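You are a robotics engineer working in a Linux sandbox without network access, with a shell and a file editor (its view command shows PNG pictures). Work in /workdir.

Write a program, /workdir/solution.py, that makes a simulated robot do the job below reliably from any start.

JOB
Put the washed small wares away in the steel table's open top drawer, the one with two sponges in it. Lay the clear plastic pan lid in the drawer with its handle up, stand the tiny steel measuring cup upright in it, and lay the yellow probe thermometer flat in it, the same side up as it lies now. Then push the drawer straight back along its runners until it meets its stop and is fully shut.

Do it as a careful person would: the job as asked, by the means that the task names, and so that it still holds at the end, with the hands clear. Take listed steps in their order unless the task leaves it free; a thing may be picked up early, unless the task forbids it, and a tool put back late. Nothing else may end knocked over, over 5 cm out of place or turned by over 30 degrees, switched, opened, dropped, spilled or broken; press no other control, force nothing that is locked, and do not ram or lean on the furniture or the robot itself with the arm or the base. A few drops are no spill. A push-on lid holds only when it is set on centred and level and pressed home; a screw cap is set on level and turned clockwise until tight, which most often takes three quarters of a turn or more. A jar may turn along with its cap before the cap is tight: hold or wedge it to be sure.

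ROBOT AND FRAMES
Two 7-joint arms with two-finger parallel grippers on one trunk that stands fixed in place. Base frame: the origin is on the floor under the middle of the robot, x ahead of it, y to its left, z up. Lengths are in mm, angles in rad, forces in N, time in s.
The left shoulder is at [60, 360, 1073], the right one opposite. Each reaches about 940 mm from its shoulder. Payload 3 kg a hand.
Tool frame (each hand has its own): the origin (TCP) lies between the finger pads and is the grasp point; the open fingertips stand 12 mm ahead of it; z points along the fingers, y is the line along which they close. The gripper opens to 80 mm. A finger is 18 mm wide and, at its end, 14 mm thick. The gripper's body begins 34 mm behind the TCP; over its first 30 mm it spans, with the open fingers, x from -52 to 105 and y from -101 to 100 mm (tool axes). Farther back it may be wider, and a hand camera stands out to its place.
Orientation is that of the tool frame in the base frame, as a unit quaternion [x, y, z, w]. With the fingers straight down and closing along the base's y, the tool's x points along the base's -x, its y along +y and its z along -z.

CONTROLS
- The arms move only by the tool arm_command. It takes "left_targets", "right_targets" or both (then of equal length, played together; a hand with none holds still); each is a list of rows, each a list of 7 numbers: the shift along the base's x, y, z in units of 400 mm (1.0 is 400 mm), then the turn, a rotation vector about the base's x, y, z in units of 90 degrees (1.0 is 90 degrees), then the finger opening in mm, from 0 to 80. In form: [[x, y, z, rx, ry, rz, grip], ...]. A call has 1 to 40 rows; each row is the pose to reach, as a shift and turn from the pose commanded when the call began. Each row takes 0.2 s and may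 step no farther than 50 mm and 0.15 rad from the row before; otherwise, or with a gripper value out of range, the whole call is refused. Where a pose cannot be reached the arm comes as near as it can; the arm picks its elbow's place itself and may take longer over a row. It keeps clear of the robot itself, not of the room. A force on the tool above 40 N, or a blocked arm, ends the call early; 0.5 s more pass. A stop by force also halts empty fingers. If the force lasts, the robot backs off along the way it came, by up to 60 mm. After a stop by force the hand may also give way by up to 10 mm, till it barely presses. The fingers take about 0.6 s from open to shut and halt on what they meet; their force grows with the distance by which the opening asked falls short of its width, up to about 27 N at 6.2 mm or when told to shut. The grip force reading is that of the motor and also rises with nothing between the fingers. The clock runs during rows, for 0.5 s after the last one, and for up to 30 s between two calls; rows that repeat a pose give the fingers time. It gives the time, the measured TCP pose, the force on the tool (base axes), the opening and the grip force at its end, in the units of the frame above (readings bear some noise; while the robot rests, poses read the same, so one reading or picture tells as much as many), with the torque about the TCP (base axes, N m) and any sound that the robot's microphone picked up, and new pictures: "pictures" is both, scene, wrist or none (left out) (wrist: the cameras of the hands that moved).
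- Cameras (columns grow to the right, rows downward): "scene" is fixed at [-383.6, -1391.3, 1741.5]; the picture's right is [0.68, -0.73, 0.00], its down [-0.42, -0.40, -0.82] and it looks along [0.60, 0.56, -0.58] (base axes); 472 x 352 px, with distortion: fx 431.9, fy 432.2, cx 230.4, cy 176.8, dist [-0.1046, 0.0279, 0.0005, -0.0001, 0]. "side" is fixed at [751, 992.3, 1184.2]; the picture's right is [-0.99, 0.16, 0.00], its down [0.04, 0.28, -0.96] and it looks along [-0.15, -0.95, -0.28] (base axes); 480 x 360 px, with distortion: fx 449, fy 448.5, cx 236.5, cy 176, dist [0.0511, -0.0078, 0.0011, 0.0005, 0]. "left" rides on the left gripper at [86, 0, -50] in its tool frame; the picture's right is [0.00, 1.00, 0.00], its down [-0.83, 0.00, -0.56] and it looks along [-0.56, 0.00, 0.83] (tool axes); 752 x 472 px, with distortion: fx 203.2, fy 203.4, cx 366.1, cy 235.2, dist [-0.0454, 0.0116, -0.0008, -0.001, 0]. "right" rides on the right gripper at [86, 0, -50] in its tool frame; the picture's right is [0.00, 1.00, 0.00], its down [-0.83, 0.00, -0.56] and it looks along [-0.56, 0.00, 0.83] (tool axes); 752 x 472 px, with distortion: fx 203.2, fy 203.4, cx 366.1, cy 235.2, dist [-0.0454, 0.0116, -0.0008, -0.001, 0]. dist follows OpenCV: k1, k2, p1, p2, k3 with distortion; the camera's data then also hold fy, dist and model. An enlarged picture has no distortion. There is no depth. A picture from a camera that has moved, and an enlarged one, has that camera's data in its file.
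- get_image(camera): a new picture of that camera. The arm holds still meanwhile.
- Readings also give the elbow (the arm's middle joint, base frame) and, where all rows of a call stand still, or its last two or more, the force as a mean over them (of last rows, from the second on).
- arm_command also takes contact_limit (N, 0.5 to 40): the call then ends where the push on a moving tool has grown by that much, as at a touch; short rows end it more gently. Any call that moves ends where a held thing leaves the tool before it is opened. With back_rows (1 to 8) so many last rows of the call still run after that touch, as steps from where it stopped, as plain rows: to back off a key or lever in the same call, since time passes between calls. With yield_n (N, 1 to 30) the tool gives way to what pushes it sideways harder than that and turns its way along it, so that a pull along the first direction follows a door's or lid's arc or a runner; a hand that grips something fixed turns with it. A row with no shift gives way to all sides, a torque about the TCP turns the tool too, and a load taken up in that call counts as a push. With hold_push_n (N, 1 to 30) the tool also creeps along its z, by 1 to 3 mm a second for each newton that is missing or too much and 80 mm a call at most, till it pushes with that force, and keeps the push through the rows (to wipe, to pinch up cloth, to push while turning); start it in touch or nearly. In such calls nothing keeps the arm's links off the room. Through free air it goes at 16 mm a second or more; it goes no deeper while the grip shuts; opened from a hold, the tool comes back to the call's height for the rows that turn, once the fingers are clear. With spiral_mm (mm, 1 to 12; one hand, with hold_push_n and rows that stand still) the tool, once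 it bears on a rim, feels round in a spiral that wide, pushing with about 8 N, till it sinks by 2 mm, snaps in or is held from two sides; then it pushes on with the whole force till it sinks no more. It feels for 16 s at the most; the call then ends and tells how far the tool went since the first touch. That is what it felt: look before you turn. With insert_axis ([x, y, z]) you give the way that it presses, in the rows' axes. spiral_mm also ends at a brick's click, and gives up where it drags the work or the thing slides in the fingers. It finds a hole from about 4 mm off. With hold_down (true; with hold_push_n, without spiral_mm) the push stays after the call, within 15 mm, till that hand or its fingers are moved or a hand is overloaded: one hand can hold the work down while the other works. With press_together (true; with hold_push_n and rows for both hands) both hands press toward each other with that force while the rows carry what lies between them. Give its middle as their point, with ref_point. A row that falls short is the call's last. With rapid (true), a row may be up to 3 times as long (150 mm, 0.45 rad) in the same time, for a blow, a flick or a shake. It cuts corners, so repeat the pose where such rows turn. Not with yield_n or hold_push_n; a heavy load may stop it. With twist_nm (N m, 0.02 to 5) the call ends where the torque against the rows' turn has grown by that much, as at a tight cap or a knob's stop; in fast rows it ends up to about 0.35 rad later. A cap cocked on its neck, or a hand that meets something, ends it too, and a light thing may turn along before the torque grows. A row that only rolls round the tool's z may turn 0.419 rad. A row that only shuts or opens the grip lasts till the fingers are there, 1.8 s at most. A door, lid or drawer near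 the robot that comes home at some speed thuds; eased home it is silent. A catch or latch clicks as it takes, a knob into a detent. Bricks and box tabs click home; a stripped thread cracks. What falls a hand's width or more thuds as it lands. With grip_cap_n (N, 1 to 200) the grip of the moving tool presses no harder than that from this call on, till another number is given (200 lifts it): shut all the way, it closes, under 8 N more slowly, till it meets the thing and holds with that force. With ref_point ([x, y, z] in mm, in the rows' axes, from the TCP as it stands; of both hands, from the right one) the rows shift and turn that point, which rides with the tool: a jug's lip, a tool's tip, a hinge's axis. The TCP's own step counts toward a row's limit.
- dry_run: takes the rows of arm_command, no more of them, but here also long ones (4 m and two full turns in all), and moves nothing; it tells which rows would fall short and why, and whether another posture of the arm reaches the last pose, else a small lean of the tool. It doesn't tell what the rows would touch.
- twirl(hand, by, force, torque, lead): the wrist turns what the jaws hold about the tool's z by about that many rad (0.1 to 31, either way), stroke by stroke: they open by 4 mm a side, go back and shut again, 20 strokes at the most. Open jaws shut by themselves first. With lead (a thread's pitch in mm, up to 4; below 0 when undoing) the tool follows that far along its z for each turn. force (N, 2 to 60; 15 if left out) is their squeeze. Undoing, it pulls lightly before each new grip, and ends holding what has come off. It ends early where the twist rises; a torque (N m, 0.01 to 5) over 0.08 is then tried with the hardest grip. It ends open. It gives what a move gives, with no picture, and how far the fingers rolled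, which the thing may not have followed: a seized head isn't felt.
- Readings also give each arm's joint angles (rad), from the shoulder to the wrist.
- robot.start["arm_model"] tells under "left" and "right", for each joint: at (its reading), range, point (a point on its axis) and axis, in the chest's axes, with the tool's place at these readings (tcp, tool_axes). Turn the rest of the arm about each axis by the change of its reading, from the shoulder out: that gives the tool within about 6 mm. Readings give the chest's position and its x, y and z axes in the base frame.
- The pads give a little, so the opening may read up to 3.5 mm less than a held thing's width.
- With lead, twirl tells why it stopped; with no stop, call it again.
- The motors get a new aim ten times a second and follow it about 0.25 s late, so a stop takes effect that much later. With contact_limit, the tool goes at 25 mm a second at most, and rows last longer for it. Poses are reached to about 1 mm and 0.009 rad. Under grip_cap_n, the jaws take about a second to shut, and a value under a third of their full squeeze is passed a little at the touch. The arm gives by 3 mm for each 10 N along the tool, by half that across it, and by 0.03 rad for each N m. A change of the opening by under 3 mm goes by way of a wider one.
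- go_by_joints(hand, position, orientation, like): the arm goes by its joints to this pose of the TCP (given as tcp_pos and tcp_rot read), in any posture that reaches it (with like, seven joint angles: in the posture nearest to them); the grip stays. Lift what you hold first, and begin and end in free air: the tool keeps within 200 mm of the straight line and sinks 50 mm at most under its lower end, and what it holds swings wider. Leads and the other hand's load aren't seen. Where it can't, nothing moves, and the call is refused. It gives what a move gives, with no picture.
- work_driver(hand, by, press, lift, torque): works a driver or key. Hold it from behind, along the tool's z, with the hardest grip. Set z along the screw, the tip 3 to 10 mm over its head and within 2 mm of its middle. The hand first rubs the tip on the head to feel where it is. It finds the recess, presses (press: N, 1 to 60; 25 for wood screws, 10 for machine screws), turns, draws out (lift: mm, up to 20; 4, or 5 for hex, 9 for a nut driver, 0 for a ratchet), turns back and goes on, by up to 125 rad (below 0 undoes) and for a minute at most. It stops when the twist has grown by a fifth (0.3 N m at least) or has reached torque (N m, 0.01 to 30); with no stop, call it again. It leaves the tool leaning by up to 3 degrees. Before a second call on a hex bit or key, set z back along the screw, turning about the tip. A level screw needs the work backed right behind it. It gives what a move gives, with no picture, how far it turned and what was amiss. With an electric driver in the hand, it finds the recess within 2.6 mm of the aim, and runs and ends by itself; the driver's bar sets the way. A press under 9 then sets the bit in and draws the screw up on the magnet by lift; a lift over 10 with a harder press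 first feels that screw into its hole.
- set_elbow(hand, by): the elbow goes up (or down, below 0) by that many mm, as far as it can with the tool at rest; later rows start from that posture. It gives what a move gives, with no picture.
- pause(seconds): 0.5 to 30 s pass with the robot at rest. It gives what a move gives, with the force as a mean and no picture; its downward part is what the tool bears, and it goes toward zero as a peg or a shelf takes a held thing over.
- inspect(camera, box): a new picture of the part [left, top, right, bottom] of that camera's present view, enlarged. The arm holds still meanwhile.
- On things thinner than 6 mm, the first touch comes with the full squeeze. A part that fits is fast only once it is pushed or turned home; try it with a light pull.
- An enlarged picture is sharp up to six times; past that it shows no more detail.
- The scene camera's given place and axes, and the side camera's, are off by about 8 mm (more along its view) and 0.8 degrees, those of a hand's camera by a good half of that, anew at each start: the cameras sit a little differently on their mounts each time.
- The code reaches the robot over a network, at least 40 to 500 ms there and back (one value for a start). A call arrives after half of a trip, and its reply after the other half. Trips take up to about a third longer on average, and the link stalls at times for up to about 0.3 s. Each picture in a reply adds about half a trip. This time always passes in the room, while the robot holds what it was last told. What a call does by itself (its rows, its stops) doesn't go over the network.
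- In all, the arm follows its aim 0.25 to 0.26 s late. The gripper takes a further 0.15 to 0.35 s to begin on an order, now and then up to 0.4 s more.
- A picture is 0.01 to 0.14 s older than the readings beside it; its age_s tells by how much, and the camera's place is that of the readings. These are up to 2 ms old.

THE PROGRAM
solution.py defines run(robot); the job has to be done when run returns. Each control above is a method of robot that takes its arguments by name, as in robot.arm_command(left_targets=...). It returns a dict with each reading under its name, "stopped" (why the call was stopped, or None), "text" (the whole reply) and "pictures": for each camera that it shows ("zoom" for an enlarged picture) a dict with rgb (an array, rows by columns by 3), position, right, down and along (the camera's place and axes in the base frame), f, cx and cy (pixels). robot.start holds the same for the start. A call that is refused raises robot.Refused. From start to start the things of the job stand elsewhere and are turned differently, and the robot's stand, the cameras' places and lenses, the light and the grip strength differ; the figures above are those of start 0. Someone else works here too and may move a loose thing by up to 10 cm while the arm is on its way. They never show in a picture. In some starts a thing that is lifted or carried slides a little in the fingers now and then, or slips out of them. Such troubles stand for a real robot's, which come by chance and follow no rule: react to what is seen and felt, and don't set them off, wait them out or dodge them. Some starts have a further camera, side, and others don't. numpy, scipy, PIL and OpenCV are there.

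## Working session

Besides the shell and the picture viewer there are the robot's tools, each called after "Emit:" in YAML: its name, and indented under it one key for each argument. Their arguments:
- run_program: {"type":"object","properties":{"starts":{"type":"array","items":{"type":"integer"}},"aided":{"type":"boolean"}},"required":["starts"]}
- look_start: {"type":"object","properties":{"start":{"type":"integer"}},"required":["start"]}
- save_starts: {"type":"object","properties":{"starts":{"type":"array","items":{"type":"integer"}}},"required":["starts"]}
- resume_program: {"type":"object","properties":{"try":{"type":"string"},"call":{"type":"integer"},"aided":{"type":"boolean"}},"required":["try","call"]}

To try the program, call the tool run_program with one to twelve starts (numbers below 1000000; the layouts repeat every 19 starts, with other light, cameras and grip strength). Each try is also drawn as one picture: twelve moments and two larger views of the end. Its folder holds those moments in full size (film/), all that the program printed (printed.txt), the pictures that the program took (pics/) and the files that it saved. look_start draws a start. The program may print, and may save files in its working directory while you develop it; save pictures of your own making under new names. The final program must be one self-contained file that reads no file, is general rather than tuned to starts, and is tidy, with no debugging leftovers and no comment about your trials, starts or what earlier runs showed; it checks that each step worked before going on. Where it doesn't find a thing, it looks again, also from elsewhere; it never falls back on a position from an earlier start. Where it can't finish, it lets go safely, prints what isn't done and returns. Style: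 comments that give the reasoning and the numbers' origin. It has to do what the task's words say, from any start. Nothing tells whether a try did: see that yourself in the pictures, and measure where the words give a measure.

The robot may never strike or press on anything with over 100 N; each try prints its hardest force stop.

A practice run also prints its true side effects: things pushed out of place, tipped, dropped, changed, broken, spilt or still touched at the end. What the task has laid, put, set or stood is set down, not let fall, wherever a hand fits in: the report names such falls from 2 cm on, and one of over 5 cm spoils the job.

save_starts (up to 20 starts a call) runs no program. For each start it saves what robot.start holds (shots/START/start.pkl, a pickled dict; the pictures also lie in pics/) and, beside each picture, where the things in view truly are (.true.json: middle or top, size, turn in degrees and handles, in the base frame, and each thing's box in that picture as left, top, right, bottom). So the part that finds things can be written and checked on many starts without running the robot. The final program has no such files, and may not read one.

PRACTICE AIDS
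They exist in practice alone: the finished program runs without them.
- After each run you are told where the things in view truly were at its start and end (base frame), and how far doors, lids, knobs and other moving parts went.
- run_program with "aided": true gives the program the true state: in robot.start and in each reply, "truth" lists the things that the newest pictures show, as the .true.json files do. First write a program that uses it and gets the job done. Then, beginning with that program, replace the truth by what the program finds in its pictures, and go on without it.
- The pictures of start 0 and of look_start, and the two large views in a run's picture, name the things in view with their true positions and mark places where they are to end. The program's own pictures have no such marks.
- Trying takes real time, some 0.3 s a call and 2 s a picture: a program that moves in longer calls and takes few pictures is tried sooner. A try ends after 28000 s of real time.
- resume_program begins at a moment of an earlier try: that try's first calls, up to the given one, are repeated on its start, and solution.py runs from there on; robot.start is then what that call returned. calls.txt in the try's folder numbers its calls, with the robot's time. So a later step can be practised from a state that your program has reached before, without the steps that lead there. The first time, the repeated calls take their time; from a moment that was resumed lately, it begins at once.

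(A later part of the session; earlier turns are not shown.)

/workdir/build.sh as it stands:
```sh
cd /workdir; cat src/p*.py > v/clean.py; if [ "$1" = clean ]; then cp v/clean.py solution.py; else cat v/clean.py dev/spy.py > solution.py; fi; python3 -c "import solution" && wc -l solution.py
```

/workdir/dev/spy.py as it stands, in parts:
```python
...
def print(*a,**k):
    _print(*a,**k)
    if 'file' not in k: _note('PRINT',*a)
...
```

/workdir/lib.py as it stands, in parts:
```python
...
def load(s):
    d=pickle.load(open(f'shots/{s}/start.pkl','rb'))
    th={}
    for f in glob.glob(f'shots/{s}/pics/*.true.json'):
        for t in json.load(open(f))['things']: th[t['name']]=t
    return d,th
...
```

```bash
cd /workdir && cat dev/spy.py && cat dev/drop.py && cat rep.py lg.py tv.py show.py && ls runs | tail -30 && sh build.sh
```

```text
# ---- development wrapper (not part of the final program) ----
import json as _json, os as _os, sys as _sys
_run = run
class _Spy:
    def __init__(s, robot):
        s._r = robot; s.start = robot.start; s.Refused = robot.Refused; s.n = 0; s.truth = {}; s.k = 0
        s._keep(robot.start, 'start')
    def _keep(s, d, label):
        if 'right_width' in d: s.last = d
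        for t in d.get('truth') or []: s.truth[t['name']] = t
        for c, p in (d.get('pictures') or {}).items():
            name = f'view_{s.k:03d}_{c}'; s.k += 1
            cv2.imwrite(name + '.png', np.ascontiguousarray(p['rgb'][..., ::-1]))
            m = {k: (v.tolist() if hasattr(v, 'tolist') else v) for k, v in p.items() if k != 'rgb'}
            m.update(label=label, call=s.n, truth=s.truth, fresh=[t['name'] for t in d.get('truth') or []], width=s.last.get(c + '_width'), tcp=s.last.get(c + '_tcp_pos'), rot=s.last.get(c + '_tcp_rot'))
            _json.dump(m, open(name + '.json', 'w'), default=lambda o: o.tolist())
    def __getattr__(s, name):
        f = getattr(s._r, name)
        def call(**k):
            fr = _sys._getframe(1); st = []
            while fr and fr.f_code.co_name != 'run': st.append(fr.f_code.co_name); fr = fr.f_back
            label = '<'.join(x for x in st if x not in ('call', 'send', 'move', 'play', 'attempt', 'put_away', 'shift', '_sight2'))
            d = f(**k); s.n += 1
            s._keep(d, label)
            h = 'left' if ('left_targets' in k or k.get('hand') == 'left' or k.get('camera') == 'left') else 'right'
            extra = [l[:260].replace('the force on the tool changed by as much as was asked; the commanded pose now lies on the row','TOUCH@').split('@')[0] for l in d.get('text', '').split('\n') if l and not l.startswith(('left_', 'right_', 'chest', 'time_s', 'left joints allow', 'right joints allow', 'picture', 'stops so far'))]
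            if name == 'get_image':
                return d
            with open('log.txt', 'a') as o:
                print(s.n, d.get('time_s'), name[:8], h[0], label[:50], d.get(h + '_tcp_pos'), 'F', d.get(h + '_force'), 'w', d.get(h + '_width'), d.get(h + '_gripper_force'), 'q', [round(x, 2) for x in d.get(h + '_joint angles', [])], 'E', d.get(h + '_elbow'), *extra, file=o)
            return d
        return call
_NAMES={'pan lid':'clear pan lid','measuring cup':'tiny measuring cup','thermometer':'probe thermometer'}
def _note(*a):
    with open('log.txt','a') as o: print('   #',*a,file=o)
_sight=Job.sight;_box=[]
def _rec(f):
    def g(*a):
        _box.append(f(*a));return _box[-1]
    return g
LID,CUP,THERMOMETER=(t._replace(find=_rec(t.find)) for t in (LID,CUP,THERMOMETER))
def _sight2(self,thing,view,surface,area):
    r=_sight(self,thing,view,surface,area);n=_box.pop();t=self.robot.truth.get(_NAMES[thing.name]);x=''
    if t:
        F=self.arm.frame;p=F.from_base(t['centre']);y=np.radians(t['yaw'])-F.yaw
        if thing.name=='thermometer': p[:2]-=55*heading(y)
        x=f"truth {p.round()} {np.degrees(wrap(y)):.0f} tilt {t['tilt']}"
    _note('sight',thing.name,int(surface.z),n.place.round(),round(np.degrees(wrap(n.yaw))),f'{n.score:.2f}',n.display_up,'OK' if r is n else 'weak' if r else 'NONE',x)
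    return r
Job.sight=_sight2
_fit=fit_room
def fit_room(*a):
    r=_fit(*a);_note('fit',r[0].origin.round(1),round(np.degrees(r[0].yaw),2),round(r[1],1),r[2][:3].round(1),np.degrees(r[2][3:]).round(2),r[3]);return r
_print=print
def print(*a,**k):
    _print(*a,**k)
    if 'file' not in k: _note('PRINT',*a)
def run(robot):
    _run(_Spy(robot))

# ---- practice only: let go of each thing once on its way ----
_lay=Job.lay_in;_dropped=set()
def _lay2(self,thing):
    arm=self.arm
    if thing.name in _dropped: return _lay(self,thing)
    _dropped.add(thing.name)
    rng=np.random.default_rng(int(abs(self.robot.start['pictures']['right']['rgb'].sum()))+len(_dropped))
    blocks=self.obstacles(thing)
    if thing is LID: entry,yaw=np.array([-125,-122.]),np.pi
    else:
        s=best_spot(arm,thing,self.turn,blocks);entry,yaw=s.tcp[:2],s.yaw
    arm.shift(45*UP,step=12);arm.rise()
    pts=[arm.tcp[:2]]+([np.array([150,-230.])] if arm.tcp[1]<-290 else [])+[entry]
    L=np.cumsum([0]+[distance(a,b) for a,b in zip(pts,pts[1:])]);lo=max(0,L[-1]-(650 if thing is LID else 200))
    d=rng.uniform(lo,L[-1]+40);k=min(np.searchsorted(L,d),len(L)-1)
    if k==2: arm.swing(at(pts[1],TRAVEL_Z),yaw)
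    p=pts[k-1]+unit(pts[k]-pts[k-1])*(min(d,L[-1])-L[k-1]);back=p-unit(pts[k]-pts[k-1])*min(100,d-L[k-1])*(d<L[-1])
    arm.move(at(back,TRAVEL_Z),yaw if k==len(L)-1 else None,UPRIGHT)
    arm.held=None;arm.opening=80.;arm.move(at(p+(p-back)*0.4,TRAVEL_Z),step=35)
    arm.opening=0.
    _note('PRINT DROP',thing.name,p.round())
    raise Setback('dropped for practice')
Job.lay_in=_lay2
import sys,re,glob,numpy as np
for d in sorted(sum((glob.glob(f'runs/{a}*') for a in sys.argv[1:]),[])):
    try: L=open(d+'/log.txt').read().split('\n')
    except: continue
    print('==',d[5:],end=' ');n=0;mins={}
    out=[]
    for l in L:
        m=re.match(r'(\d+) \S+ (\S+) (\w) (\S+) (\[.*?\]|None) F (.*?) w (\S+) \S+ q (\[.*?\]) E (\[.*?\]|None)(.*)',l)
        if m:
            n=int(m.group(1));x=m.group(10).strip()
            x=re.sub(r'stopped in row \d+ \(\w+ hand\): TOUCH','' if re.match('set_down|push_to|bring_nearer|slide',m.group(4)) else 'TOUCH',x).strip()
            if x: out.append(f"  {n} {m.group(4)[:28]} {m.group(5)} w{m.group(7)}: {x[:150]}")
        elif 'PRINT' in l and 'Done' not in l: out.append(f'  {n} '+l.strip()[8:])
        elif '# fit' in l: fit=l
        elif '# sight' in l:
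            m=re.match(r'\s*# sight (\D+) (\d+) \[(.*?)\] (\S+) (\S+) (\S+) (\S+)( truth \[(.*?)\] (\S+) tilt (\S+))?',l)
            nm=m.group(1)[-3:]+m.group(2);err=0
            if m.group(8): err=np.linalg.norm(np.array(m.group(3).split(),float)-np.array(m.group(9).split(),float)[:2])
            if m.group(7)=='OK': mins[nm]=min(mins.get(nm,1),float(m.group(5)))
            if m.group(7)!='OK' or err>9 or (m.group(11) and float(m.group(11))>2): out.append(f'  {n} '+re.sub(' +',' ',l.strip()[8:]))
    print(re.search(r'\] \S+ (\S+)',fit).group(1),' '.join(f'{k}:{v:.2f}' for k,v in mins.items()))
    if out: print('\n'.join(out[:25]))
import sys,re,glob
f=glob.glob(f'runs/{sys.argv[1]}*/log.txt')[0];a,b=int(sys.argv[2]),int(sys.argv[3]);full=len(sys.argv)>4
n=0
for l in open(f):
    m=re.match(r'(\d+) ',l)
    if m:n=int(m.group(1))
    if a<=n<=b:
        if not full: l=re.sub(r' q \[.*?\] E \[.*?\]','',l)
        l=re.sub(r'(-?\d{3,})\.\d',r'\1',l)
        print(re.sub(r' +',' ',l.rstrip().replace('arm_comm ','').replace(', ',' '))[:260])
import json,glob,sys,numpy as np,cv2
for f in sorted(glob.glob('src/p[1-6]_*.py')): exec(open(f).read())
import lib
from mont import mont
def true_frame(T):
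    t=T['landing table top drawer tray'];a=np.radians(t['yaw']+90)
    return Frame(*(np.array(t['top'][:2])+(30+330-T.get('landing table top drawer',{}).get('now',330))*heading(a)*1),a)
def runviews(run):
    out=[]
    for f in sorted(glob.glob(f'runs/{run}*/view_*.png')):
        m=json.load(open(f[:-3]+'json'));m['rgb']=cv2.imread(f)[...,::-1].copy();m['cam']=f[:-4].split('_')[-1];m['n']=int(f.split('view_')[1][:3]);out.append(m)
    return out
def V(m,mount=np.zeros(6)): return View(m,m['width'],mount)
NAMES=dict(lid='clear pan lid',cup='tiny measuring cup',th='probe thermometer')
def where(T,F,k):
    t=T[NAMES[k]];p=F.from_base(t['centre']);yaw=np.radians(t['yaw'])-F.yaw
    if k=='th': p[:2]-=55*heading(yaw)
    return p,wrap(yaw)
def pic(rgb,seen=None):
    im=np.clip(rgb,0,255).astype(np.uint8)[...,::-1].copy()
    if seen is not None: im[~seen]=(im[~seen]*0.3+[60,0,60]).astype(np.uint8)
    return im[::-1,::-1].copy()
import pickle,os
def calibrated(run):
    ms=runviews(run);f=f'v/cal_{run}.pkl'
    if not os.path.exists(f):
        sv=[m for m in ms if m['cam']=='right' and m['n']>1][:4] if 'survey' in ms[5]['label'] else [m for m in ms if m['cam']=='right' and 'find_room' in m['label']]
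        vs=[V(m) for m in sv]
        G,op=rough_room(vs,sponge_pair(vs));e=np.zeros(6);print('rough',true_frame(ms[0]['truth']).from_base(G.origin).round(1),op)
        for it in range(2): G,op,e,ok=fit_room(vs,G,op,e)
        pickle.dump((G.origin,G.yaw,op,e),open(f,'wb'))
    o,y,op,e=pickle.load(open(f,'rb'))
    return ms,Frame(o[0],o[1],y),e
import re
def logged(run):
    d=glob.glob(f'runs/{run}*')[0];l=[x for x in open(d+'/log.txt') if '# fit' in x][-1]
    n=[float(x) for x in re.findall(r'-?\d+\.?\d*',l)]
    return runviews(run),Frame(n[0],n[1],np.radians(n[3])),np.r_[n[5:8],np.radians(n[8:11])]
import sys,glob,json
from mont import mont
r=sys.argv[1];fs=sorted(glob.glob(f'runs/{r}*/view_*.png'))
sel=[int(x) for x in sys.argv[4:]]
fs=[f for f in fs if not sel or int(f.split('view_')[1][:3]) in sel]
mont(fs,int(sys.argv[2]),'v/a.png',float(sys.argv[3]),[f.split('view_')[1][:3]+' c'+str(json.load(open(f[:-3]+'json'))['call'])+' '+json.load(open(f[:-3]+'json'))['label'][:30] for f in fs])
017_start114
017_start115
017_start116
017_start117
017_start118
017_start119
017_start120
017_start138
018_start77
018_start78
018_start85
019_start79
019_start80
019_start83
020_start81
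020_start86
020_start88
020_start91
021_start121
021_start122
021_start123
021_start124
021_start125
021_start126
021_start127
021_start128
021_start129
021_start130
021_start131
021_start132
1280 solution.py
```

Emit:
run_program:
  starts: [122,129,130]
  aided: true

```text
start 122: the program ran to its end; ended at 246 s after 117 calls; force stops 0; side effects: none; picture: runs/022_start122/film.png
truly, at the start (base frame, mm): clear pan lid middle [632.0, -677.0, 852.0], turned -29.0 degrees; landing table top drawer tray top [818.0, 111.0, 625.0], turned -135.0 degrees; tiny measuring cup middle [903.0, -230.0, 900.0], turned 16.0 degrees; probe thermometer middle [900.0, -11.0, 889.0], turned 79.0 degrees; landing table top drawer middle [747.0, 183.0, 685.0], slid to 330.0 (shut 0.0, open 440.0)
truly, at the end (base frame, mm): clear pan lid middle [1014.0, -253.0, 636.0], turned -45.0 degrees; tiny measuring cup middle [828.0, -143.0, 644.0], turned -160.0 degrees; probe thermometer middle [871.0, -103.0, 633.0], turned 135.0 degrees; landing table top drawer middle [980.0, -51.0, 685.0], slid to -0.0 (shut 0.0, open 440.0); pot brush middle [1212.0, 310.0, 902.0], turned -132.0 degrees; sponge middle [1004.0, 28.0, 641.0]
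truly, parts that move: landing table top drawer slides from 0 (shut) to 440 (open) mm: 330 at the start, -0 to 330 on the way, -0 at the end; sanitizer pail bail turns from 0 (shut) to 220 (open) degrees: -0 at the start, -0 to -0 on the way, -0 at the end; landing table middle drawer slides from 0 (shut) to 440 (open) mm: -0 at the start, -0 to -0 on the way, -0 at the end
Done: all three are in the drawer, and it is shut.

start 129: the program ran to its end; ended at 297 s after 142 calls; force stops 0; side effects: none; picture: runs/022_start129/film.png
truly, at the start (base frame, mm): clear pan lid middle [830.0, -700.0, 852.0], turned 144.0 degrees; landing table top drawer tray top [550.0, 107.0, 625.0], turned -90.0 degrees; tiny measuring cup middle [834.0, -56.0, 900.0], turned 86.0 degrees; probe thermometer middle [668.0, -108.0, 889.0], turned 70.0 degrees; landing table top drawer middle [449.0, 107.0, 685.0], slid to 330.0 (shut 0.0, open 440.0); pot brush middle [780.0, 527.0, 902.0], turned -87.0 degrees; rubber spatula middle [880.0, 522.0, 887.0], turned -93.0 degrees
truly, at the end (base frame, mm): clear pan lid middle [733.0, -124.0, 922.0], turned 179.0 degrees; landing table top drawer tray top [880.0, 107.0, 625.0], turned -90.0 degrees; tiny measuring cup middle [834.0, -56.0, 900.0], turned 86.0 degrees; probe thermometer middle [668.0, -109.0, 889.0], turned 70.0 degrees; landing table top drawer middle [779.0, 107.0, 685.0], slid to -0.0 (shut 0.0, open 440.0); sponge middle [740.0, 180.0, 641.0]
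truly, parts that move: landing table top drawer slides from 0 (shut) to 440 (open) mm: 330 at the start, -0 to 330 on the way, -0 at the end; sanitizer pail bail turns from 0 (shut) to 220 (open) degrees: -0 at the start, -0 to -0 on the way, -0 at the end; suds pail bail turns from 0 (shut) to 220 (open) degrees: -0 at the start, -0 to -0 on the way, -0 at the end; landing table middle drawer slides from 0 (shut) to 440 (open) mm: -0 at the start, -0 to -0 on the way, -0 at the end
Setback: the pan lid is not between the fingers.
The pan lid is nowhere to be seen standing or lying as it should.
The measuring cup is nowhere to be seen standing or lying as it should.
Setback: the thermometer is no longer to be seen where it was.
Setback: the thermometer is no longer to be seen where it was.
Setback: the thermometer is no longer to be seen where it was.
Setback: the thermometer is no longer to be seen where it was.
Setback: the thermometer is no longer to be seen where it was.
Setback: the thermometer is no longer to be seen where it was.
Setback: the thermometer is no longer to be seen where it was.
Setback: the thermometer is no longer to be seen where it was.
Not done: the pan lid is not in the drawer as it should be; the measuring cup is not in the drawer as it should be; the thermometer is not in the drawer as it should be.

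start 130: the program ran to its end; ended at 235 s after 113 calls; force stops 0; side effects: none; picture: runs/022_start130/film.png
truly, at the start (base frame, mm): clear pan lid middle [471.0, -983.0, 852.0], turned 69.0 degrees; landing table top drawer tray top [748.0, -101.0, 625.0], turned -135.0 degrees; tiny measuring cup middle [833.0, -327.0, 900.0], turned 0.0 degrees; probe thermometer middle [988.0, -425.0, 889.0], turned -84.0 degrees; landing table top drawer middle [676.0, -29.0, 685.0], slid to 330.0 (shut 0.0, open 440.0)
truly, at the end (base frame, mm): clear pan lid middle [943.0, -467.0, 636.0], turned -45.0 degrees; tiny measuring cup middle [820.0, -330.0, 644.0], turned -90.0 degrees; probe thermometer middle [909.0, -255.0, 633.0], turned 134.0 degrees; landing table top drawer middle [910.0, -262.0, 685.0], slid to -0.0 (shut 0.0, open 440.0); sponge middle [933.0, -184.0, 641.0]
truly, parts that move: landing table top drawer slides from 0 (shut) to 440 (open) mm: 330 at the start, -0 to 330 on the way, -0 at the end; sanitizer pail bail turns from 0 (shut) to 220 (open) degrees: -0 at the start, -0 to -0 on the way, -0 at the end; landing table middle drawer slides from 0 (shut) to 440 (open) mm: -0 at the start, -0 to -0 on the way, -0 at the end; suds pail bail turns from 0 (shut) to 220 (open) degrees: -0 at the start, -0 to -0 on the way, -0 at the end
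Setback: the measuring cup is not between the fingers.
Done: all three are in the drawer, and it is shut.
```

```bash
cd /workdir && python3 rep.py 022 && python3 lg.py 022_start129 8 60 | cut -c1-220
```

```text
== 022_start122 329.1 lid840:0.73 lid625:0.85 cup880:0.81 ter880:0.84 cup625:0.93 ter625:0.95
  97 thermometer 625 [inf inf] 0 0.00 None NONE truth [-118. -116. 633.] 180 tilt 0
== 022_start129 331.0 lid840:0.58 ter880:0.67
  33 go_by_joints<swing<lay_in [729.0, -123.9, 965.8] w0.0: stopped (right hand): the held thing left the tool; the commanded pose is now the measured one
  33 Setback: the pan lid is not between the fingers.
  36 pan lid 880 [ 181. -232.] 175 0.47 None NONE truth [ 154. -230. 922.] 179 tilt 7
  38 pan lid 880 [ 191. -229.] 1 0.54 None NONE truth [ 154. -230. 922.] 179 tilt 7
  40 pan lid 880 [247. 263.] 92 0.36 None NONE truth [ 154. -230. 922.] 179 tilt 7
  42 pan lid 625 [-183. 114.] -4 0.38 None NONE truth [ 154. -230. 922.] 179 tilt 7
  44 pan lid 625 [-184. 109.] 1 0.30 None NONE truth [ 154. -230. 922.] 179 tilt 7
  46 pan lid 625 [-233. -240.] -2 0.44 None NONE truth [ 154. -230. 922.] 179 tilt 7
  48 pan lid 840 [ 608. -871.] -1 0.28 None NONE truth [ 154. -230. 922.] 179 tilt 7
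  50 pan lid 840 [ 225. -511.] 91 0.33 None NONE truth [ 154. -230. 922.] 179 tilt 7
  52 pan lid 840 [ 609. -875.] 0 0.28 None NONE truth [ 154. -230. 922.] 179 tilt 7
  52 The pan lid is nowhere to be seen standing or lying as it should.
  54 measuring cup 880 [270. 212.] 0 0.48 None NONE truth [ 255. -161. 900.] 86 tilt 0
  56 measuring cup 880 [ 215. -174.] 0 0.57 None NONE truth [ 255. -161. 900.] 86 tilt 0
  58 measuring cup 880 [277. 234.] 0 0.47 None NONE truth [ 255. -161. 900.] 86 tilt 0
  60 measuring cup 625 [-241. 165.] 0 0.30 None NONE truth [ 255. -161. 900.] 86 tilt 0
  62 measuring cup 625 [-226. -194.] 0 0.44 None NONE truth [ 255. -161. 900.] 86 tilt 0
  64 measuring cup 625 [-232. -213.] 0 0.30 None NONE truth [ 255. -161. 900.] 86 tilt 0
  64 The measuring cup is nowhere to be seen standing or lying as it should.
  66 thermometer 880 [inf inf] 0 0.00 None NONE truth [ 70. -267. 889.] 70 tilt 0
  70 thermometer 880 [inf inf] 0 0.00 None NONE truth [ 70. -267. 889.] 70 tilt 0
  70 Setback: the thermometer is no longer to be seen where it was.
  74 thermometer 880 [inf inf] 0 0.00 None NONE truth [ 70. -267. 889.] 70 tilt 0
  76 thermometer 880 [ 57. -266.] 86 0.31 False weak truth [ 70. -267. 889.] 70 tilt 0
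  78 thermometer 880 [inf inf] 0 0.00 None NONE truth [ 70. -267. 889.] 70 tilt 0
== 022_start130 330.3 lid840:0.67 lid625:0.84 cup880:0.81 ter880:0.75 cup625:0.92 ter625:0.94
  48 Setback: the measuring cup is not between the fingers.
8 15.1 go_by_jo r go_by_joints<swing<find_drawer [284 15.2 1039] F [-0.8 0.6 -1.5] w 80.0 0.1
 # fit [580 106 0. ] 359 331 [ 3.6 6.9 -4.5] [ 0. -0.1 -0.48] True
 # fit [580 106 0. ] 3598 331 [ 4. 7.2 -4.4] [ 0.03 -0.15 -0.46] True
10 19.9 go_by_jo r go_by_joints<swing<look_over<search [812 -545 1059] F [0.0 0.4 -0.4] w 80.0 0.1
 # sight pan lid 840 [ 252. -807.] 145 0.68 None OK truth [ 253. -805. 852.] 144 tilt 0
12 23.3 go_by_jo r go_by_joints<swing<approach [793 -736 965] F [0.3 0.0 -0.1] w 80.0 0.1
 # sight pan lid 840 [ 253. -805.] 143 0.76 None OK truth [ 253. -805. 852.] 144 tilt 0
14 25.6 r approach [819 -746 894] F [0.3 0.3 -0.5] w 80.0 0.1
 # sight pan lid 840 [ 253. -805.] 144 0.58 None OK truth [ 253. -805. 852.] 144 tilt 0
16 28.9 r fingers<bring_nearer [819 -746 894] F [-0.9 -0.3 -0.7] w 0.1 26.8
17 30.0 r bring_nearer [831 -753 873] F [-0.8 0.4 0.4] w 0.1 26.5
18 32.9 r bring_nearer [833 -752 859] F [0.3 0.2 -0.1] w 0.1 26.9 stopped in row 11 (right hand): TOUCH
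19 33.8 r bring_nearer [833 -753 858] F [0.7 1.0 1.6] w 0.1 26.8
20 42.5 r bring_nearer [840 -557 858] F [1.6 0.1 2.8] w 0.1 26.3
21 44.2 r bring_nearer [841 -533 858] F [0.5 -0.1 2.1] w 0.1 26.2
22 45.3 r bring_nearer [840 -532 882] F [-0.4 0.0 1.1] w 0.1 26.2
23 46.8 r bring_nearer [810 -517 964] F [0.1 -0.6 0.3] w 80.0 0.0
 # sight pan lid 840 [ 262. -587.] 141 0.77 None OK truth [ 263. -587. 852.] 142 tilt 0
25 53.2 go_by_jo r go_by_joints<swing<approach [831 -475 972] F [0.0 0.0 0.0] w 80.0 0.1
 # sight pan lid 840 [ 263. -588.] 143 0.92 None OK truth [ 263. -587. 852.] 142 tilt 0
27 55.5 r approach [833 -476 904] F [0.5 0.5 1.0] w 50.2 0.0
 # sight pan lid 840 [ 263. -589.] 143 0.72 None OK truth [ 263. -587. 852.] 142 tilt 0
29 59.0 r close_on [833 -477 861] F [0.8 -0.1 -1.3] w 50.2 0.1
30 61.0 r fingers<grip<close_on [833 -477 862] F [-0.7 -0.5 2.1] w 9.6 33.9
31 62.6 r lay_in [833 -477 906] F [-0.9 0.0 -0.3] w 9.2 34.1
32 63.7 r rise<lay_in [833 -478 964] F [0.5 -0.3 -1.2] w 9.2 33.9
33 66.0 go_by_jo r go_by_joints<swing<lay_in [729 -123 965] F [0.0 -0.7 -0.4] w 0.0 26.4 stopped (right hand): the held thing left the tool; the commanded pose is now the measured one
 # PRINT Setback: the pan lid is not between the fingers.
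34 67.9 r fingers<back_off [729 -124 965] F [-0.5 0.2 0.2] w 49.7 0.1
35 69.6 r fingers<back_off [729 -124 965] F [0.5 -1.3 1.2] w 79.9 0.1
36 75.1 go_by_jo r go_by_joints<swing<look_over<search [666 -68.4 1060] F [0.4 1.2 0.1] w 79.9 0.1
 # sight pan lid 880 [ 181. -232.] 175 0.47 None NONE truth [ 154. -230. 922.] 179 tilt 7
38 78.3 go_by_jo r go_by_joints<swing<look_over<search [497 -141 1059] F [0.1 -0.3 -0.2] w 79.9 0.1
 # sight pan lid 880 [ 191. -229.] 1 0.54 None NONE truth [ 154. -230. 922.] 179 tilt 7
40 82.7 go_by_jo r go_by_joints<swing<look_over<search [738 91.6 1059] F [-1.0 -0.4 -0.4] w 79.9 0.1
 # sight pan lid 880 [247. 263.] 92 0.36 None NONE truth [ 154. -230. 922.] 179 tilt 7
42 90.0 go_by_jo r go_by_joints<swing<look_over<search [454 -14.9 964] F [-0.3 -0.2 0.6] w 79.9 0.0
 # sight pan lid 625 [-183. 114.] -4 0.38 None NONE truth [ 154. -230. 922.] 179 tilt 7
44 93.6 go_by_jo r go_by_joints<swing<look_over<search [430 126 965] F [0.3 0.4 0.6] w 79.9 0.1
 # sight pan lid 625 [-184. 109.] 1 0.30 None NONE truth [ 154. -230. 922.] 179 tilt 7
46 97.6 go_by_jo r go_by_joints<swing<look_over<search [389 -52.2 964] F [0.3 0.7 -0.3] w 79.9 0.0
 # sight pan lid 625 [-233. -240.] -2 0.44 None NONE truth [ 154. -230. 922.] 179 tilt 7
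48 105 go_by_jo r go_by_joints<swing<look_over<search [812 -544 1059] F [0.1 -0.4 -0.6] w 79.9 0.0
 # sight pan lid 840 [ 608. -871.] -1 0.28 None NONE truth [ 154. -230. 922.] 179 tilt 7
50 108 go_by_jo r go_by_joints<swing<look_over<search [659 -456 1060] F [0.7 -0.2 0.9] w 79.9 0.1
 # sight pan lid 840 [ 225. -511.] 91 0.33 None NONE truth [ 154. -230. 922.] 179 tilt 7
52 112 go_by_jo r go_by_joints<swing<look_over<search [818 -662 1060] F [-1.4 0.4 0.6] w 79.9 0.1
 # sight pan lid 840 [ 609. -875.] 0 0.28 None NONE truth [ 154. -230. 922.] 179 tilt 7
 # PRINT The pan lid is nowhere to be seen standing or lying as it should.
54 117 go_by_jo r go_by_joints<swing<look_over<search [667 -69.3 1060] F [-0.7 -0.3 -0.5] w 79.9 0.1
 # sight measuring cup 880 [270. 212.] 0 0.48 None NONE truth [ 255. -161. 900.] 86 tilt 0
56 119 go_by_jo r go_by_joints<swing<look_over<search [498 -141 1059] F [-0.1 1.2 0.3] w 79.9 0.0
 # sight measuring cup 880 [ 215. -174.] 0 0.57 None NONE truth [ 255. -161. 900.] 86 tilt 0
58 123 go_by_jo r go_by_joints<swing<look_over<search [739 91.2 1060] F [-0.2 0.4 0.3] w 79.9 0.1
 # sight measuring cup 880 [277. 234.] 0 0.47 None NONE truth [ 255. -161. 900.] 86 tilt 0
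60 129 go_by_jo r go_by_joints<swing<look_over<search [454 -14.8 964] F [0.4 -0.2 0.3] w 79.9 0.1
 # sight measuring cup 625 [-241. 165.] 0 0.30 None NONE truth [ 255. -161. 900.] 86 tilt 0
```

View /workdir/runs/022_start129/film.png

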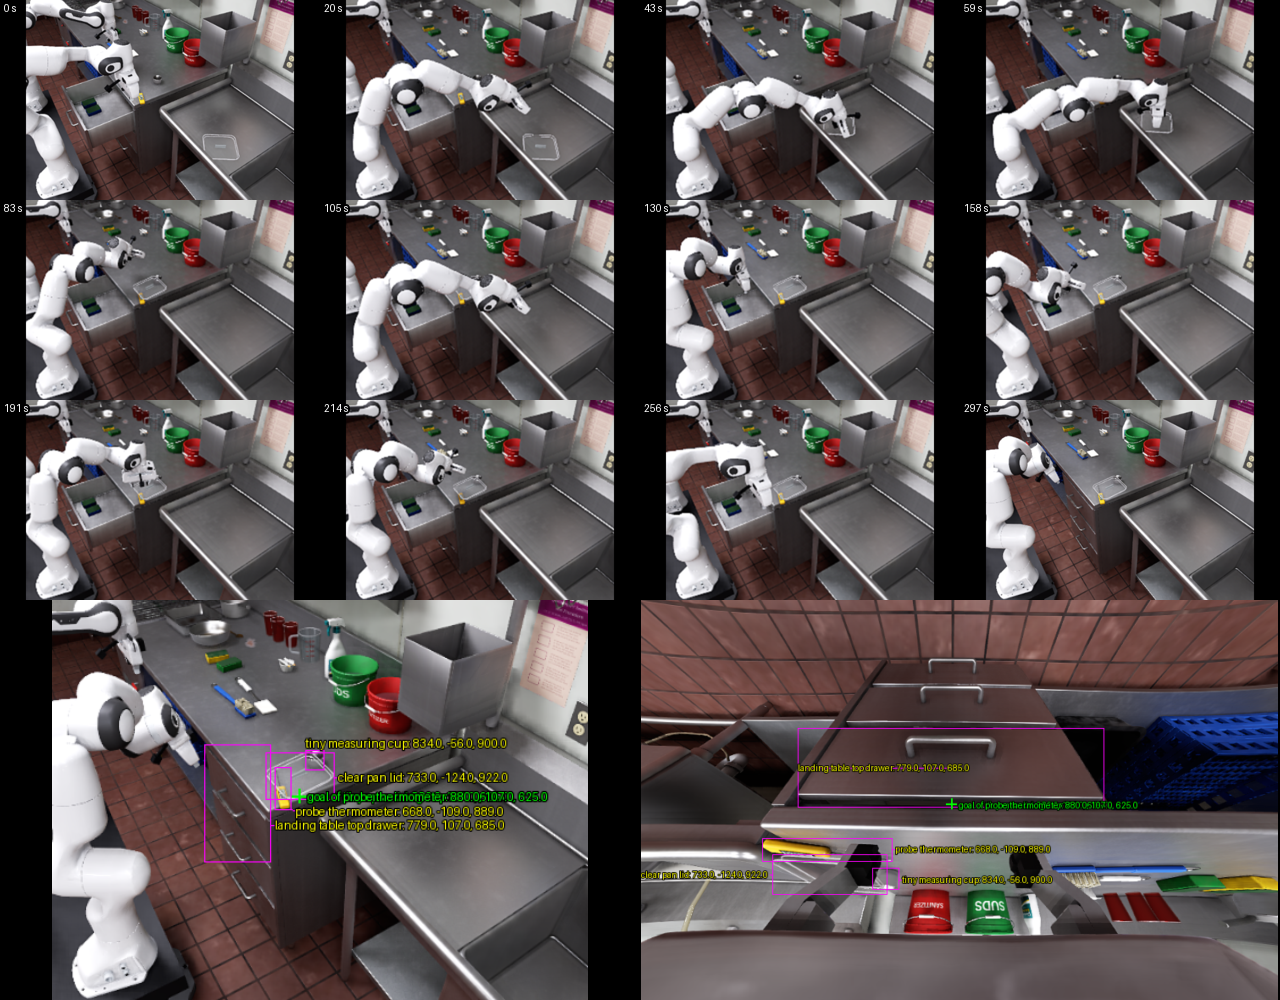

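```bash
cd /workdir && grep -H "left the tool" runs/*/log.txt | sed -E 's/ q \[.*\] E \[[^]]*\]//' | cut -c1-200; echo; grep -H "not between" runs/*/printed.txt | cut -c1-150; echo; cat runs/021_start129/calls.txt | sed -n 25,40p; ls runs/021_start129 runs/021_start129/pics | head -40
```

```text
runs/009_start16/log.txt:19 53.4 arm_comm r place [593.4, -120.5, 959.0] F [1.1, 0.5, -1.1] w 0.3 19.2 stopped in row 1 (right hand): the held thing left the tool; the commanded pose is now the measur
runs/013_start55/log.txt:63 118.7 arm_comm r set_down<lay_in [618.7, -56.3, 684.0] F [-0.2, 0.0, 0.0] w 0.1 15.5 stopped in row 4 (right hand): the held thing left the tool; the commanded pose is now 
runs/013_start55/log.txt:78 144.9 arm_comm r lay_in [671.8, -56.8, 963.4] F [-0.8, 0.2, -0.2] w 0.0 14.0 heard: thud stopped in row 11 (right hand): the held thing left the tool; the commanded pose is
runs/017_start114/log.txt:45 102.6 go_by_jo r go_by_joints<swing<lay_in [685.7, -284.9, 970.3] F [-0.4, 3.0, 2.0] w 0.0 21.6 stopped (right hand): the held thing left the tool; the commanded pose is n
runs/017_start117/log.txt:24 52.0 arm_comm r set_down<lay_in [564.0, -161.8, 660.3] F [-0.3, -1.3, 0.4] w 0.0 22.4 stopped in row 10 (right hand): the held thing left the tool; the commanded pose is n
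runs/017_start117/log.txt:72 147.8 arm_comm r lay_in [586.6, -26.8, 957.6] F [1.2, -0.1, -1.5] w 0.0 22.4 stopped in row 2 (right hand): the held thing left the tool; the commanded pose is now the mea
runs/022_start129/log.txt:33 66.0 go_by_jo r go_by_joints<swing<lay_in [729.0, -123.9, 965.8] F [0.0, -0.7, -0.4] w 0.0 26.4 stopped (right hand): the held thing left the tool; the commanded pose is n

runs/012_start43/printed.txt:Setback: the pan lid is not between the fingers.
runs/012_start43/printed.txt:Setback: the measuring cup is not between the fingers.
runs/013_start55/printed.txt:Setback: the measuring cup is not between the fingers.
runs/013_start55/printed.txt:Setback: the measuring cup is not between the fingers.
runs/013_start55/printed.txt:Setback: the thermometer is not between the fingers.
runs/015_start69/printed.txt:Setback: the pan lid is not between the fingers.
runs/015_start69/printed.txt:Setback: the pan lid is not between the fingers.
runs/017_start114/printed.txt:Setback: the measuring cup is not between the fingers.
runs/017_start117/printed.txt:Setback: the pan lid is not between the fingers.
runs/017_start117/printed.txt:Setback: the measuring cup is not between the fingers.
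runs/017_start119/printed.txt:Setback: the pan lid is not between the fingers.
runs/020_start91/printed.txt:Setback: the pan lid is not between the fingers.
runs/021_start121/printed.txt:Setback: the pan lid is not between the fingers.
runs/021_start122/printed.txt:Setback: the pan lid is not between the fingers.
runs/021_start127/printed.txt:Setback: the pan lid is not between the fingers.
runs/021_start129/printed.txt:Setback: the pan lid is not between the fingers.
runs/021_start130/printed.txt:Setback: the pan lid is not between the fingers.
runs/021_start130/printed.txt:Setback: the measuring cup is not between the fingers.
runs/021_start130/printed.txt:Setback: the thermometer is not between the fingers.
runs/022_start129/printed.txt:Setback: the pan lid is not between the fingers.
runs/022_start130/printed.txt:Setback: the measuring cup is not between the fingers.

25 52.7 s go_by_joints
26 52.9 s get_image
27 55.1 s arm_command
28 55.3 s get_image
29 58.8 s arm_command
30 60.7 s arm_command
31 62.2 s arm_command
32 63.3 s arm_command
33 64.9 s go_by_joints
34 66.8 s arm_command
35 68.5 s arm_command
36 74.2 s go_by_joints
37 74.4 s get_image
38 77.8 s go_by_joints
39 78.0 s get_image
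40 81.6 s go_by_joints
runs/021_start129:
calls.txt
film
film.png
pics
printed.txt
solution.py

runs/021_start129/pics:
000_left.json
000_left.png
000_right.json
000_right.png
000_scene.json
000_scene.png
000_side.json
000_side.png
004_right.json
004_right.png
006_right.json
006_right.png
009_right.json
009_right.png
011_right.json
011_right.png
014_right.json
014_right.png
016_right.json
016_right.png
019_right.json
019_right.png
030_right.json
030_right.png
033_right.json
033_right.png
035_right.json
035_right.png
047_right.json
047_right.png
049_right.json
```

```bash
cd /workdir && sed -n 18,60p runs/021_start122/calls.txt | tr '\n' ';'; echo; cat runs/021_start122/printed.txt; ls runs/021_start122/pics | grep png | tr '\n' ' '; cat mont.py; cat runs/021_start122/pics/030_right.json; grep fit runs/022_start122/log.txt
```

```text
18 36.4 s arm_command;19 38.0 s arm_command;20 39.1 s arm_command;21 41.5 s go_by_joints;22 43.2 s go_by_joints;23 44.9 s go_by_joints;24 46.6 s arm_command;25 48.4 s arm_command;26 50.9 s arm_command;27 52.8 s arm_command;28 55.2 s arm_command;29 56.6 s arm_command;30 58.4 s arm_command;31 60.2 s go_by_joints;32 60.5 s get_image;33 68.9 s go_by_joints;34 69.2 s get_image;35 72.2 s go_by_joints;36 72.5 s get_image;37 74.0 s arm_command;38 74.3 s get_image;39 77.1 s arm_command;40 79.0 s arm_command;41 80.6 s arm_command;42 82.2 s arm_command;43 86.2 s arm_command;44 88.1 s arm_command;45 89.5 s arm_command;46 89.8 s get_image;47 94.3 s go_by_joints;48 94.6 s get_image;49 96.2 s arm_command;50 96.4 s get_image;51 99.2 s arm_command;52 101.4 s arm_command;53 103.7 s arm_command;54 106.1 s go_by_joints;55 108.0 s arm_command;56 109.6 s arm_command;57 113.8 s arm_command;58 115.5 s arm_command;59 117.3 s arm_command;60 119.5 s arm_command;
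Setback: the pan lid is not between the fingers.
Setback: there is no room for the thermometer where the hand can go.
Setback: there is no room for the thermometer where the hand can go.
Not done: the thermometer is not in the drawer as it should be.
000_left.png 000_right.png 000_scene.png 000_side.png 004_right.png 006_right.png 009_right.png 011_right.png 015_right.png 018_right.png 020_right.png 041_right.png 044_right.png 046_right.png 049_right.png 059_right.png 062_right.png 064_right.png 080_right.png 082_right.png 085_right.png 087_right.png 097_right.png 099_right.png 101_right.png 112_right.png 114_right.png 115_right.png import sys,cv2,numpy as np
def mont(files,cols,out,scale=1.0,labels=None):
    ims=[]
    for i,f in enumerate(files):
        im=cv2.imread(f) if isinstance(f,str) else f
        if scale!=1: im=cv2.resize(im,None,fx=scale,fy=scale,interpolation=cv2.INTER_AREA if scale<1 else cv2.INTER_CUBIC)
        im=im.copy()
        cv2.putText(im,str(labels[i]) if labels else (f if isinstance(f,str) else str(i))[-40:],(4,14),0,0.45,(0,255,255),1)
        ims.append(im)
    h=max(i.shape[0] for i in ims);w=max(i.shape[1] for i in ims)
    rows=(len(ims)+cols-1)//cols
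    M=np.zeros((rows*h,cols*w,3),np.uint8)
    for k,i in enumerate(ims):
        M[k//cols*h:k//cols*h+i.shape[0],k%cols*w:k%cols*w+i.shape[1]]=i
    cv2.imwrite(out,M)
if __name__=='__main__':
    mont(sys.argv[4:],int(sys.argv[2]),sys.argv[1],float(sys.argv[3]))
   # fit [841.4  89.7   0. ] 315.19 329.5 [-0.6  3.4  0.4] [ 0.23  0.   -0.31] True
   # fit [841.2  89.8   0. ] 315.19 329.1 [-0.6  3.6  0.6] [ 0.25  0.   -0.31] Truecat: runs/021_start122/pics/030_right.json: No such file or directory
```

```bash
cd /workdir && python3 mont.py v/a.png 2 0.9 runs/021_start122/pics/041_right.png runs/021_start122/pics/085_right.png runs/021_start129/pics/049_right.png runs/021_start129/pics/047_right.png; ls runs/021_start129/pics | grep png | tr '\n' ' '; cat runs/021_start122/pics/041_right.json
```

```text
000_left.png 000_right.png 000_scene.png 000_side.png 004_right.png 006_right.png 009_right.png 011_right.png 014_right.png 016_right.png 019_right.png 030_right.png 033_right.png 035_right.png 047_right.png 049_right.png 052_right.png 055_right.png 057_right.png 060_right.png 063_right.png 065_right.png 068_right.png 070_right.png 073_right.png 075_right.png 085_right.png 087_right.png 090_right.png 104_right.png 107_right.png 109_right.png 111_right.png 127_right.png 129_right.png 130_right.png 131_right.png {"position": [605.5, 151.6, 1015.2], "right": [0.706, 0.7082, 0.0018], "down": [0.585, -0.5848, 0.5619], "along": [0.399, -0.3956, -0.8272], "f": 203.2, "cx": 366.1, "cy": 235.2, "fy": 203.4, "dist": [-0.0454, 0.0116, -0.0008, -0.001, 0], "model": "radial", "age_s": 0.081}
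```

View /workdir/v/a.png

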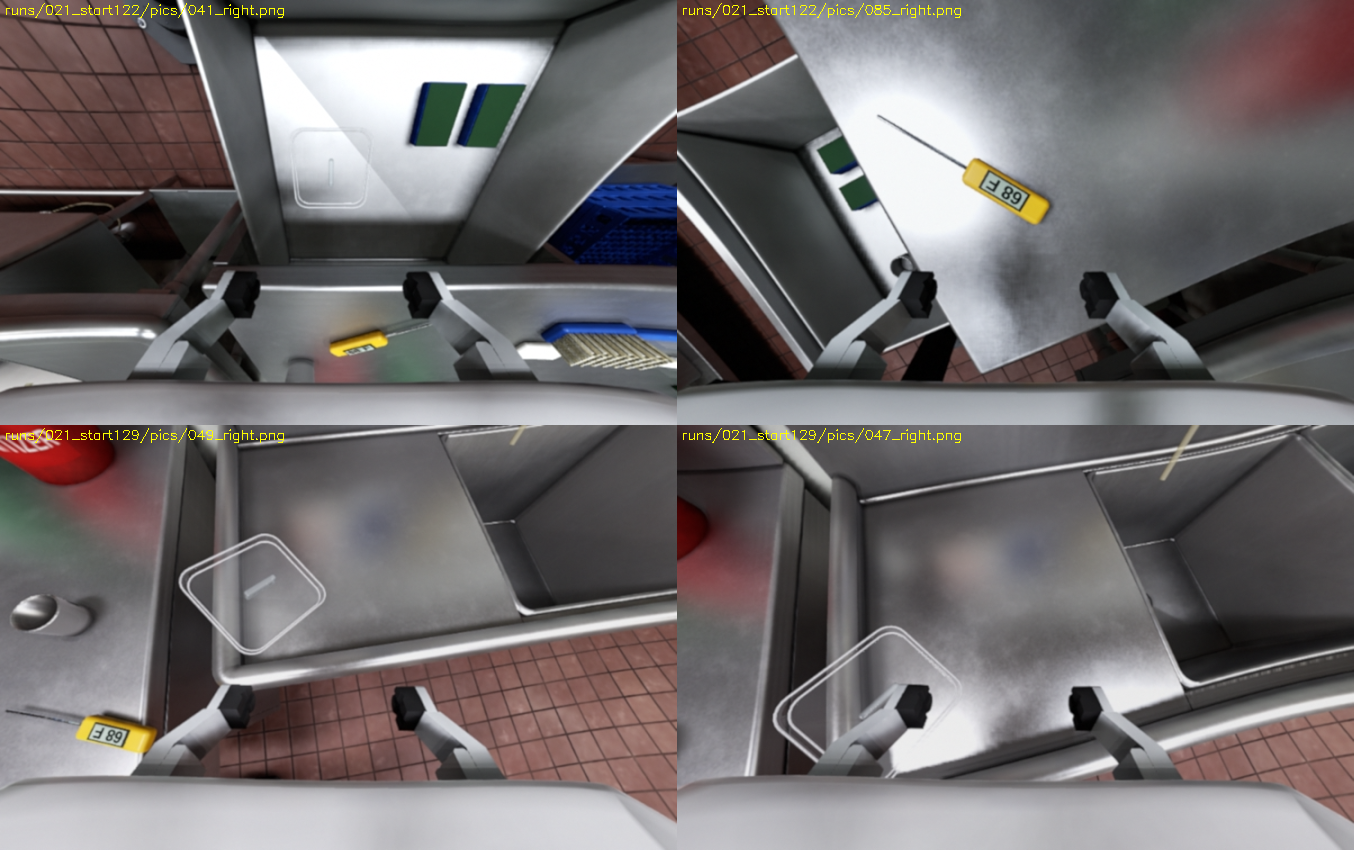

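```bash
cd /workdir && python3 -c "
import scipy,numpy,cv2;print(scipy.__version__,numpy.__version__,cv2.__version__)"; python3 - <<'E'
import json,glob
for f in sorted(glob.glob('runs/022_start129/view_*.json'))[8:26]:
    m=json.load(open(f));print(f[-18:],m['call'],m['label'][:30],m['tcp'],m['width'])
print(m['truth']['clear pan lid'])
E
diff <(cat src/p*.py) <(cat src_fallen/p*.py) | grep '^>' | wc -l; grep -n "def " src_fallen/p7_job.py
```

```text
1.16.1 2.3.5 4.12.0
iew_008_right.json 11 look<look_over<search [812.4, -545.1, 1059.5] 80.0
iew_009_right.json 13 look<look_again<approach [793.6, -736.0, 965.4] 80.0
iew_010_right.json 15 look<look_again<approach [819.7, -746.1, 894.5] 80.0
iew_011_right.json 24 look<look_again<bring_nearer [810.9, -517.3, 964.3] 80.0
iew_012_right.json 26 look<look_again<approach [831.9, -475.2, 972.7] 80.0
iew_013_right.json 28 look<look_again<approach [833.1, -476.4, 904.1] 50.2
iew_014_right.json 37 look<look_over<search [666.4, -68.4, 1060.3] 79.9
iew_015_right.json 39 look<look_over<search [497.2, -141.0, 1059.9] 79.9
iew_016_right.json 41 look<look_over<search [738.8, 91.6, 1059.6] 79.9
iew_017_right.json 43 look<look_over<search [454.4, -14.9, 964.9] 79.9
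iew_018_right.json 45 look<look_over<search [430.4, 126.0, 965.5] 79.9
iew_019_right.json 47 look<look_over<search [389.1, -52.2, 964.6] 79.9
iew_020_right.json 49 look<look_over<search [812.4, -544.0, 1059.3] 79.9
iew_021_right.json 51 look<look_over<search [659.6, -456.4, 1060.0] 79.9
iew_022_right.json 53 look<look_over<search [818.8, -662.2, 1060.4] 79.9
iew_023_right.json 55 look<look_over<search [667.3, -69.3, 1060.3] 79.9
iew_024_right.json 57 look<look_over<search [498.2, -141.7, 1059.6] 79.9
iew_025_right.json 59 look<look_over<search [739.0, 91.2, 1060.1] 79.9
{'name': 'clear pan lid', 'centre': [733.0, -124.0, 922.0], 'size': [176.0, 162.0, 24.0], 'yaw': 179.0, 'tilt': 7, 'foot_top_z': [898.0, 946.0]}
76
15:def attempt(step, *arguments):
26:    def __init__(self, robot):
39:    def look(self):
43:    def find_sponge_pair(self):
55:    def find_drawer(self):
80:    def note_sponges(self, view):
85:    def obstacles(self, but):
90:    def look_over(self, surface, target):
103:    def sight(self, thing, view, surface, area):
117:    def search(self, thing, first):
130:    def look_again(self, thing):
135:    def lies_in_drawer(self, thing):
144:    def upright_stance(self, thing, seen):
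157:    def nearer_place(self, thing, seen):
170:    def leaning_stance(self, thing, seen):
196:    def approach(self, thing):
223:    def close_on(self, thing, stance):
230:    def bring_nearer(self, thing, stance):
253:    def stand_cup_up(self):
280:    def set_down(self, thing, tcp):
292:    def lid_spot(self):
304:    def lay_in(self, thing):
332:    def slide_lid_back(self, v):
339:        def merit(lean):  # leaning toward the front takes the wrist away from the panel
352:    def may_stay(self, thing, seen):
366:    def put_away(self, thing, where):
407:    def confirm(self, thing):
414:    def back_off(self):
432:    def give_back(self):
443:    def shut_drawer(self):
482:def run(robot):
```

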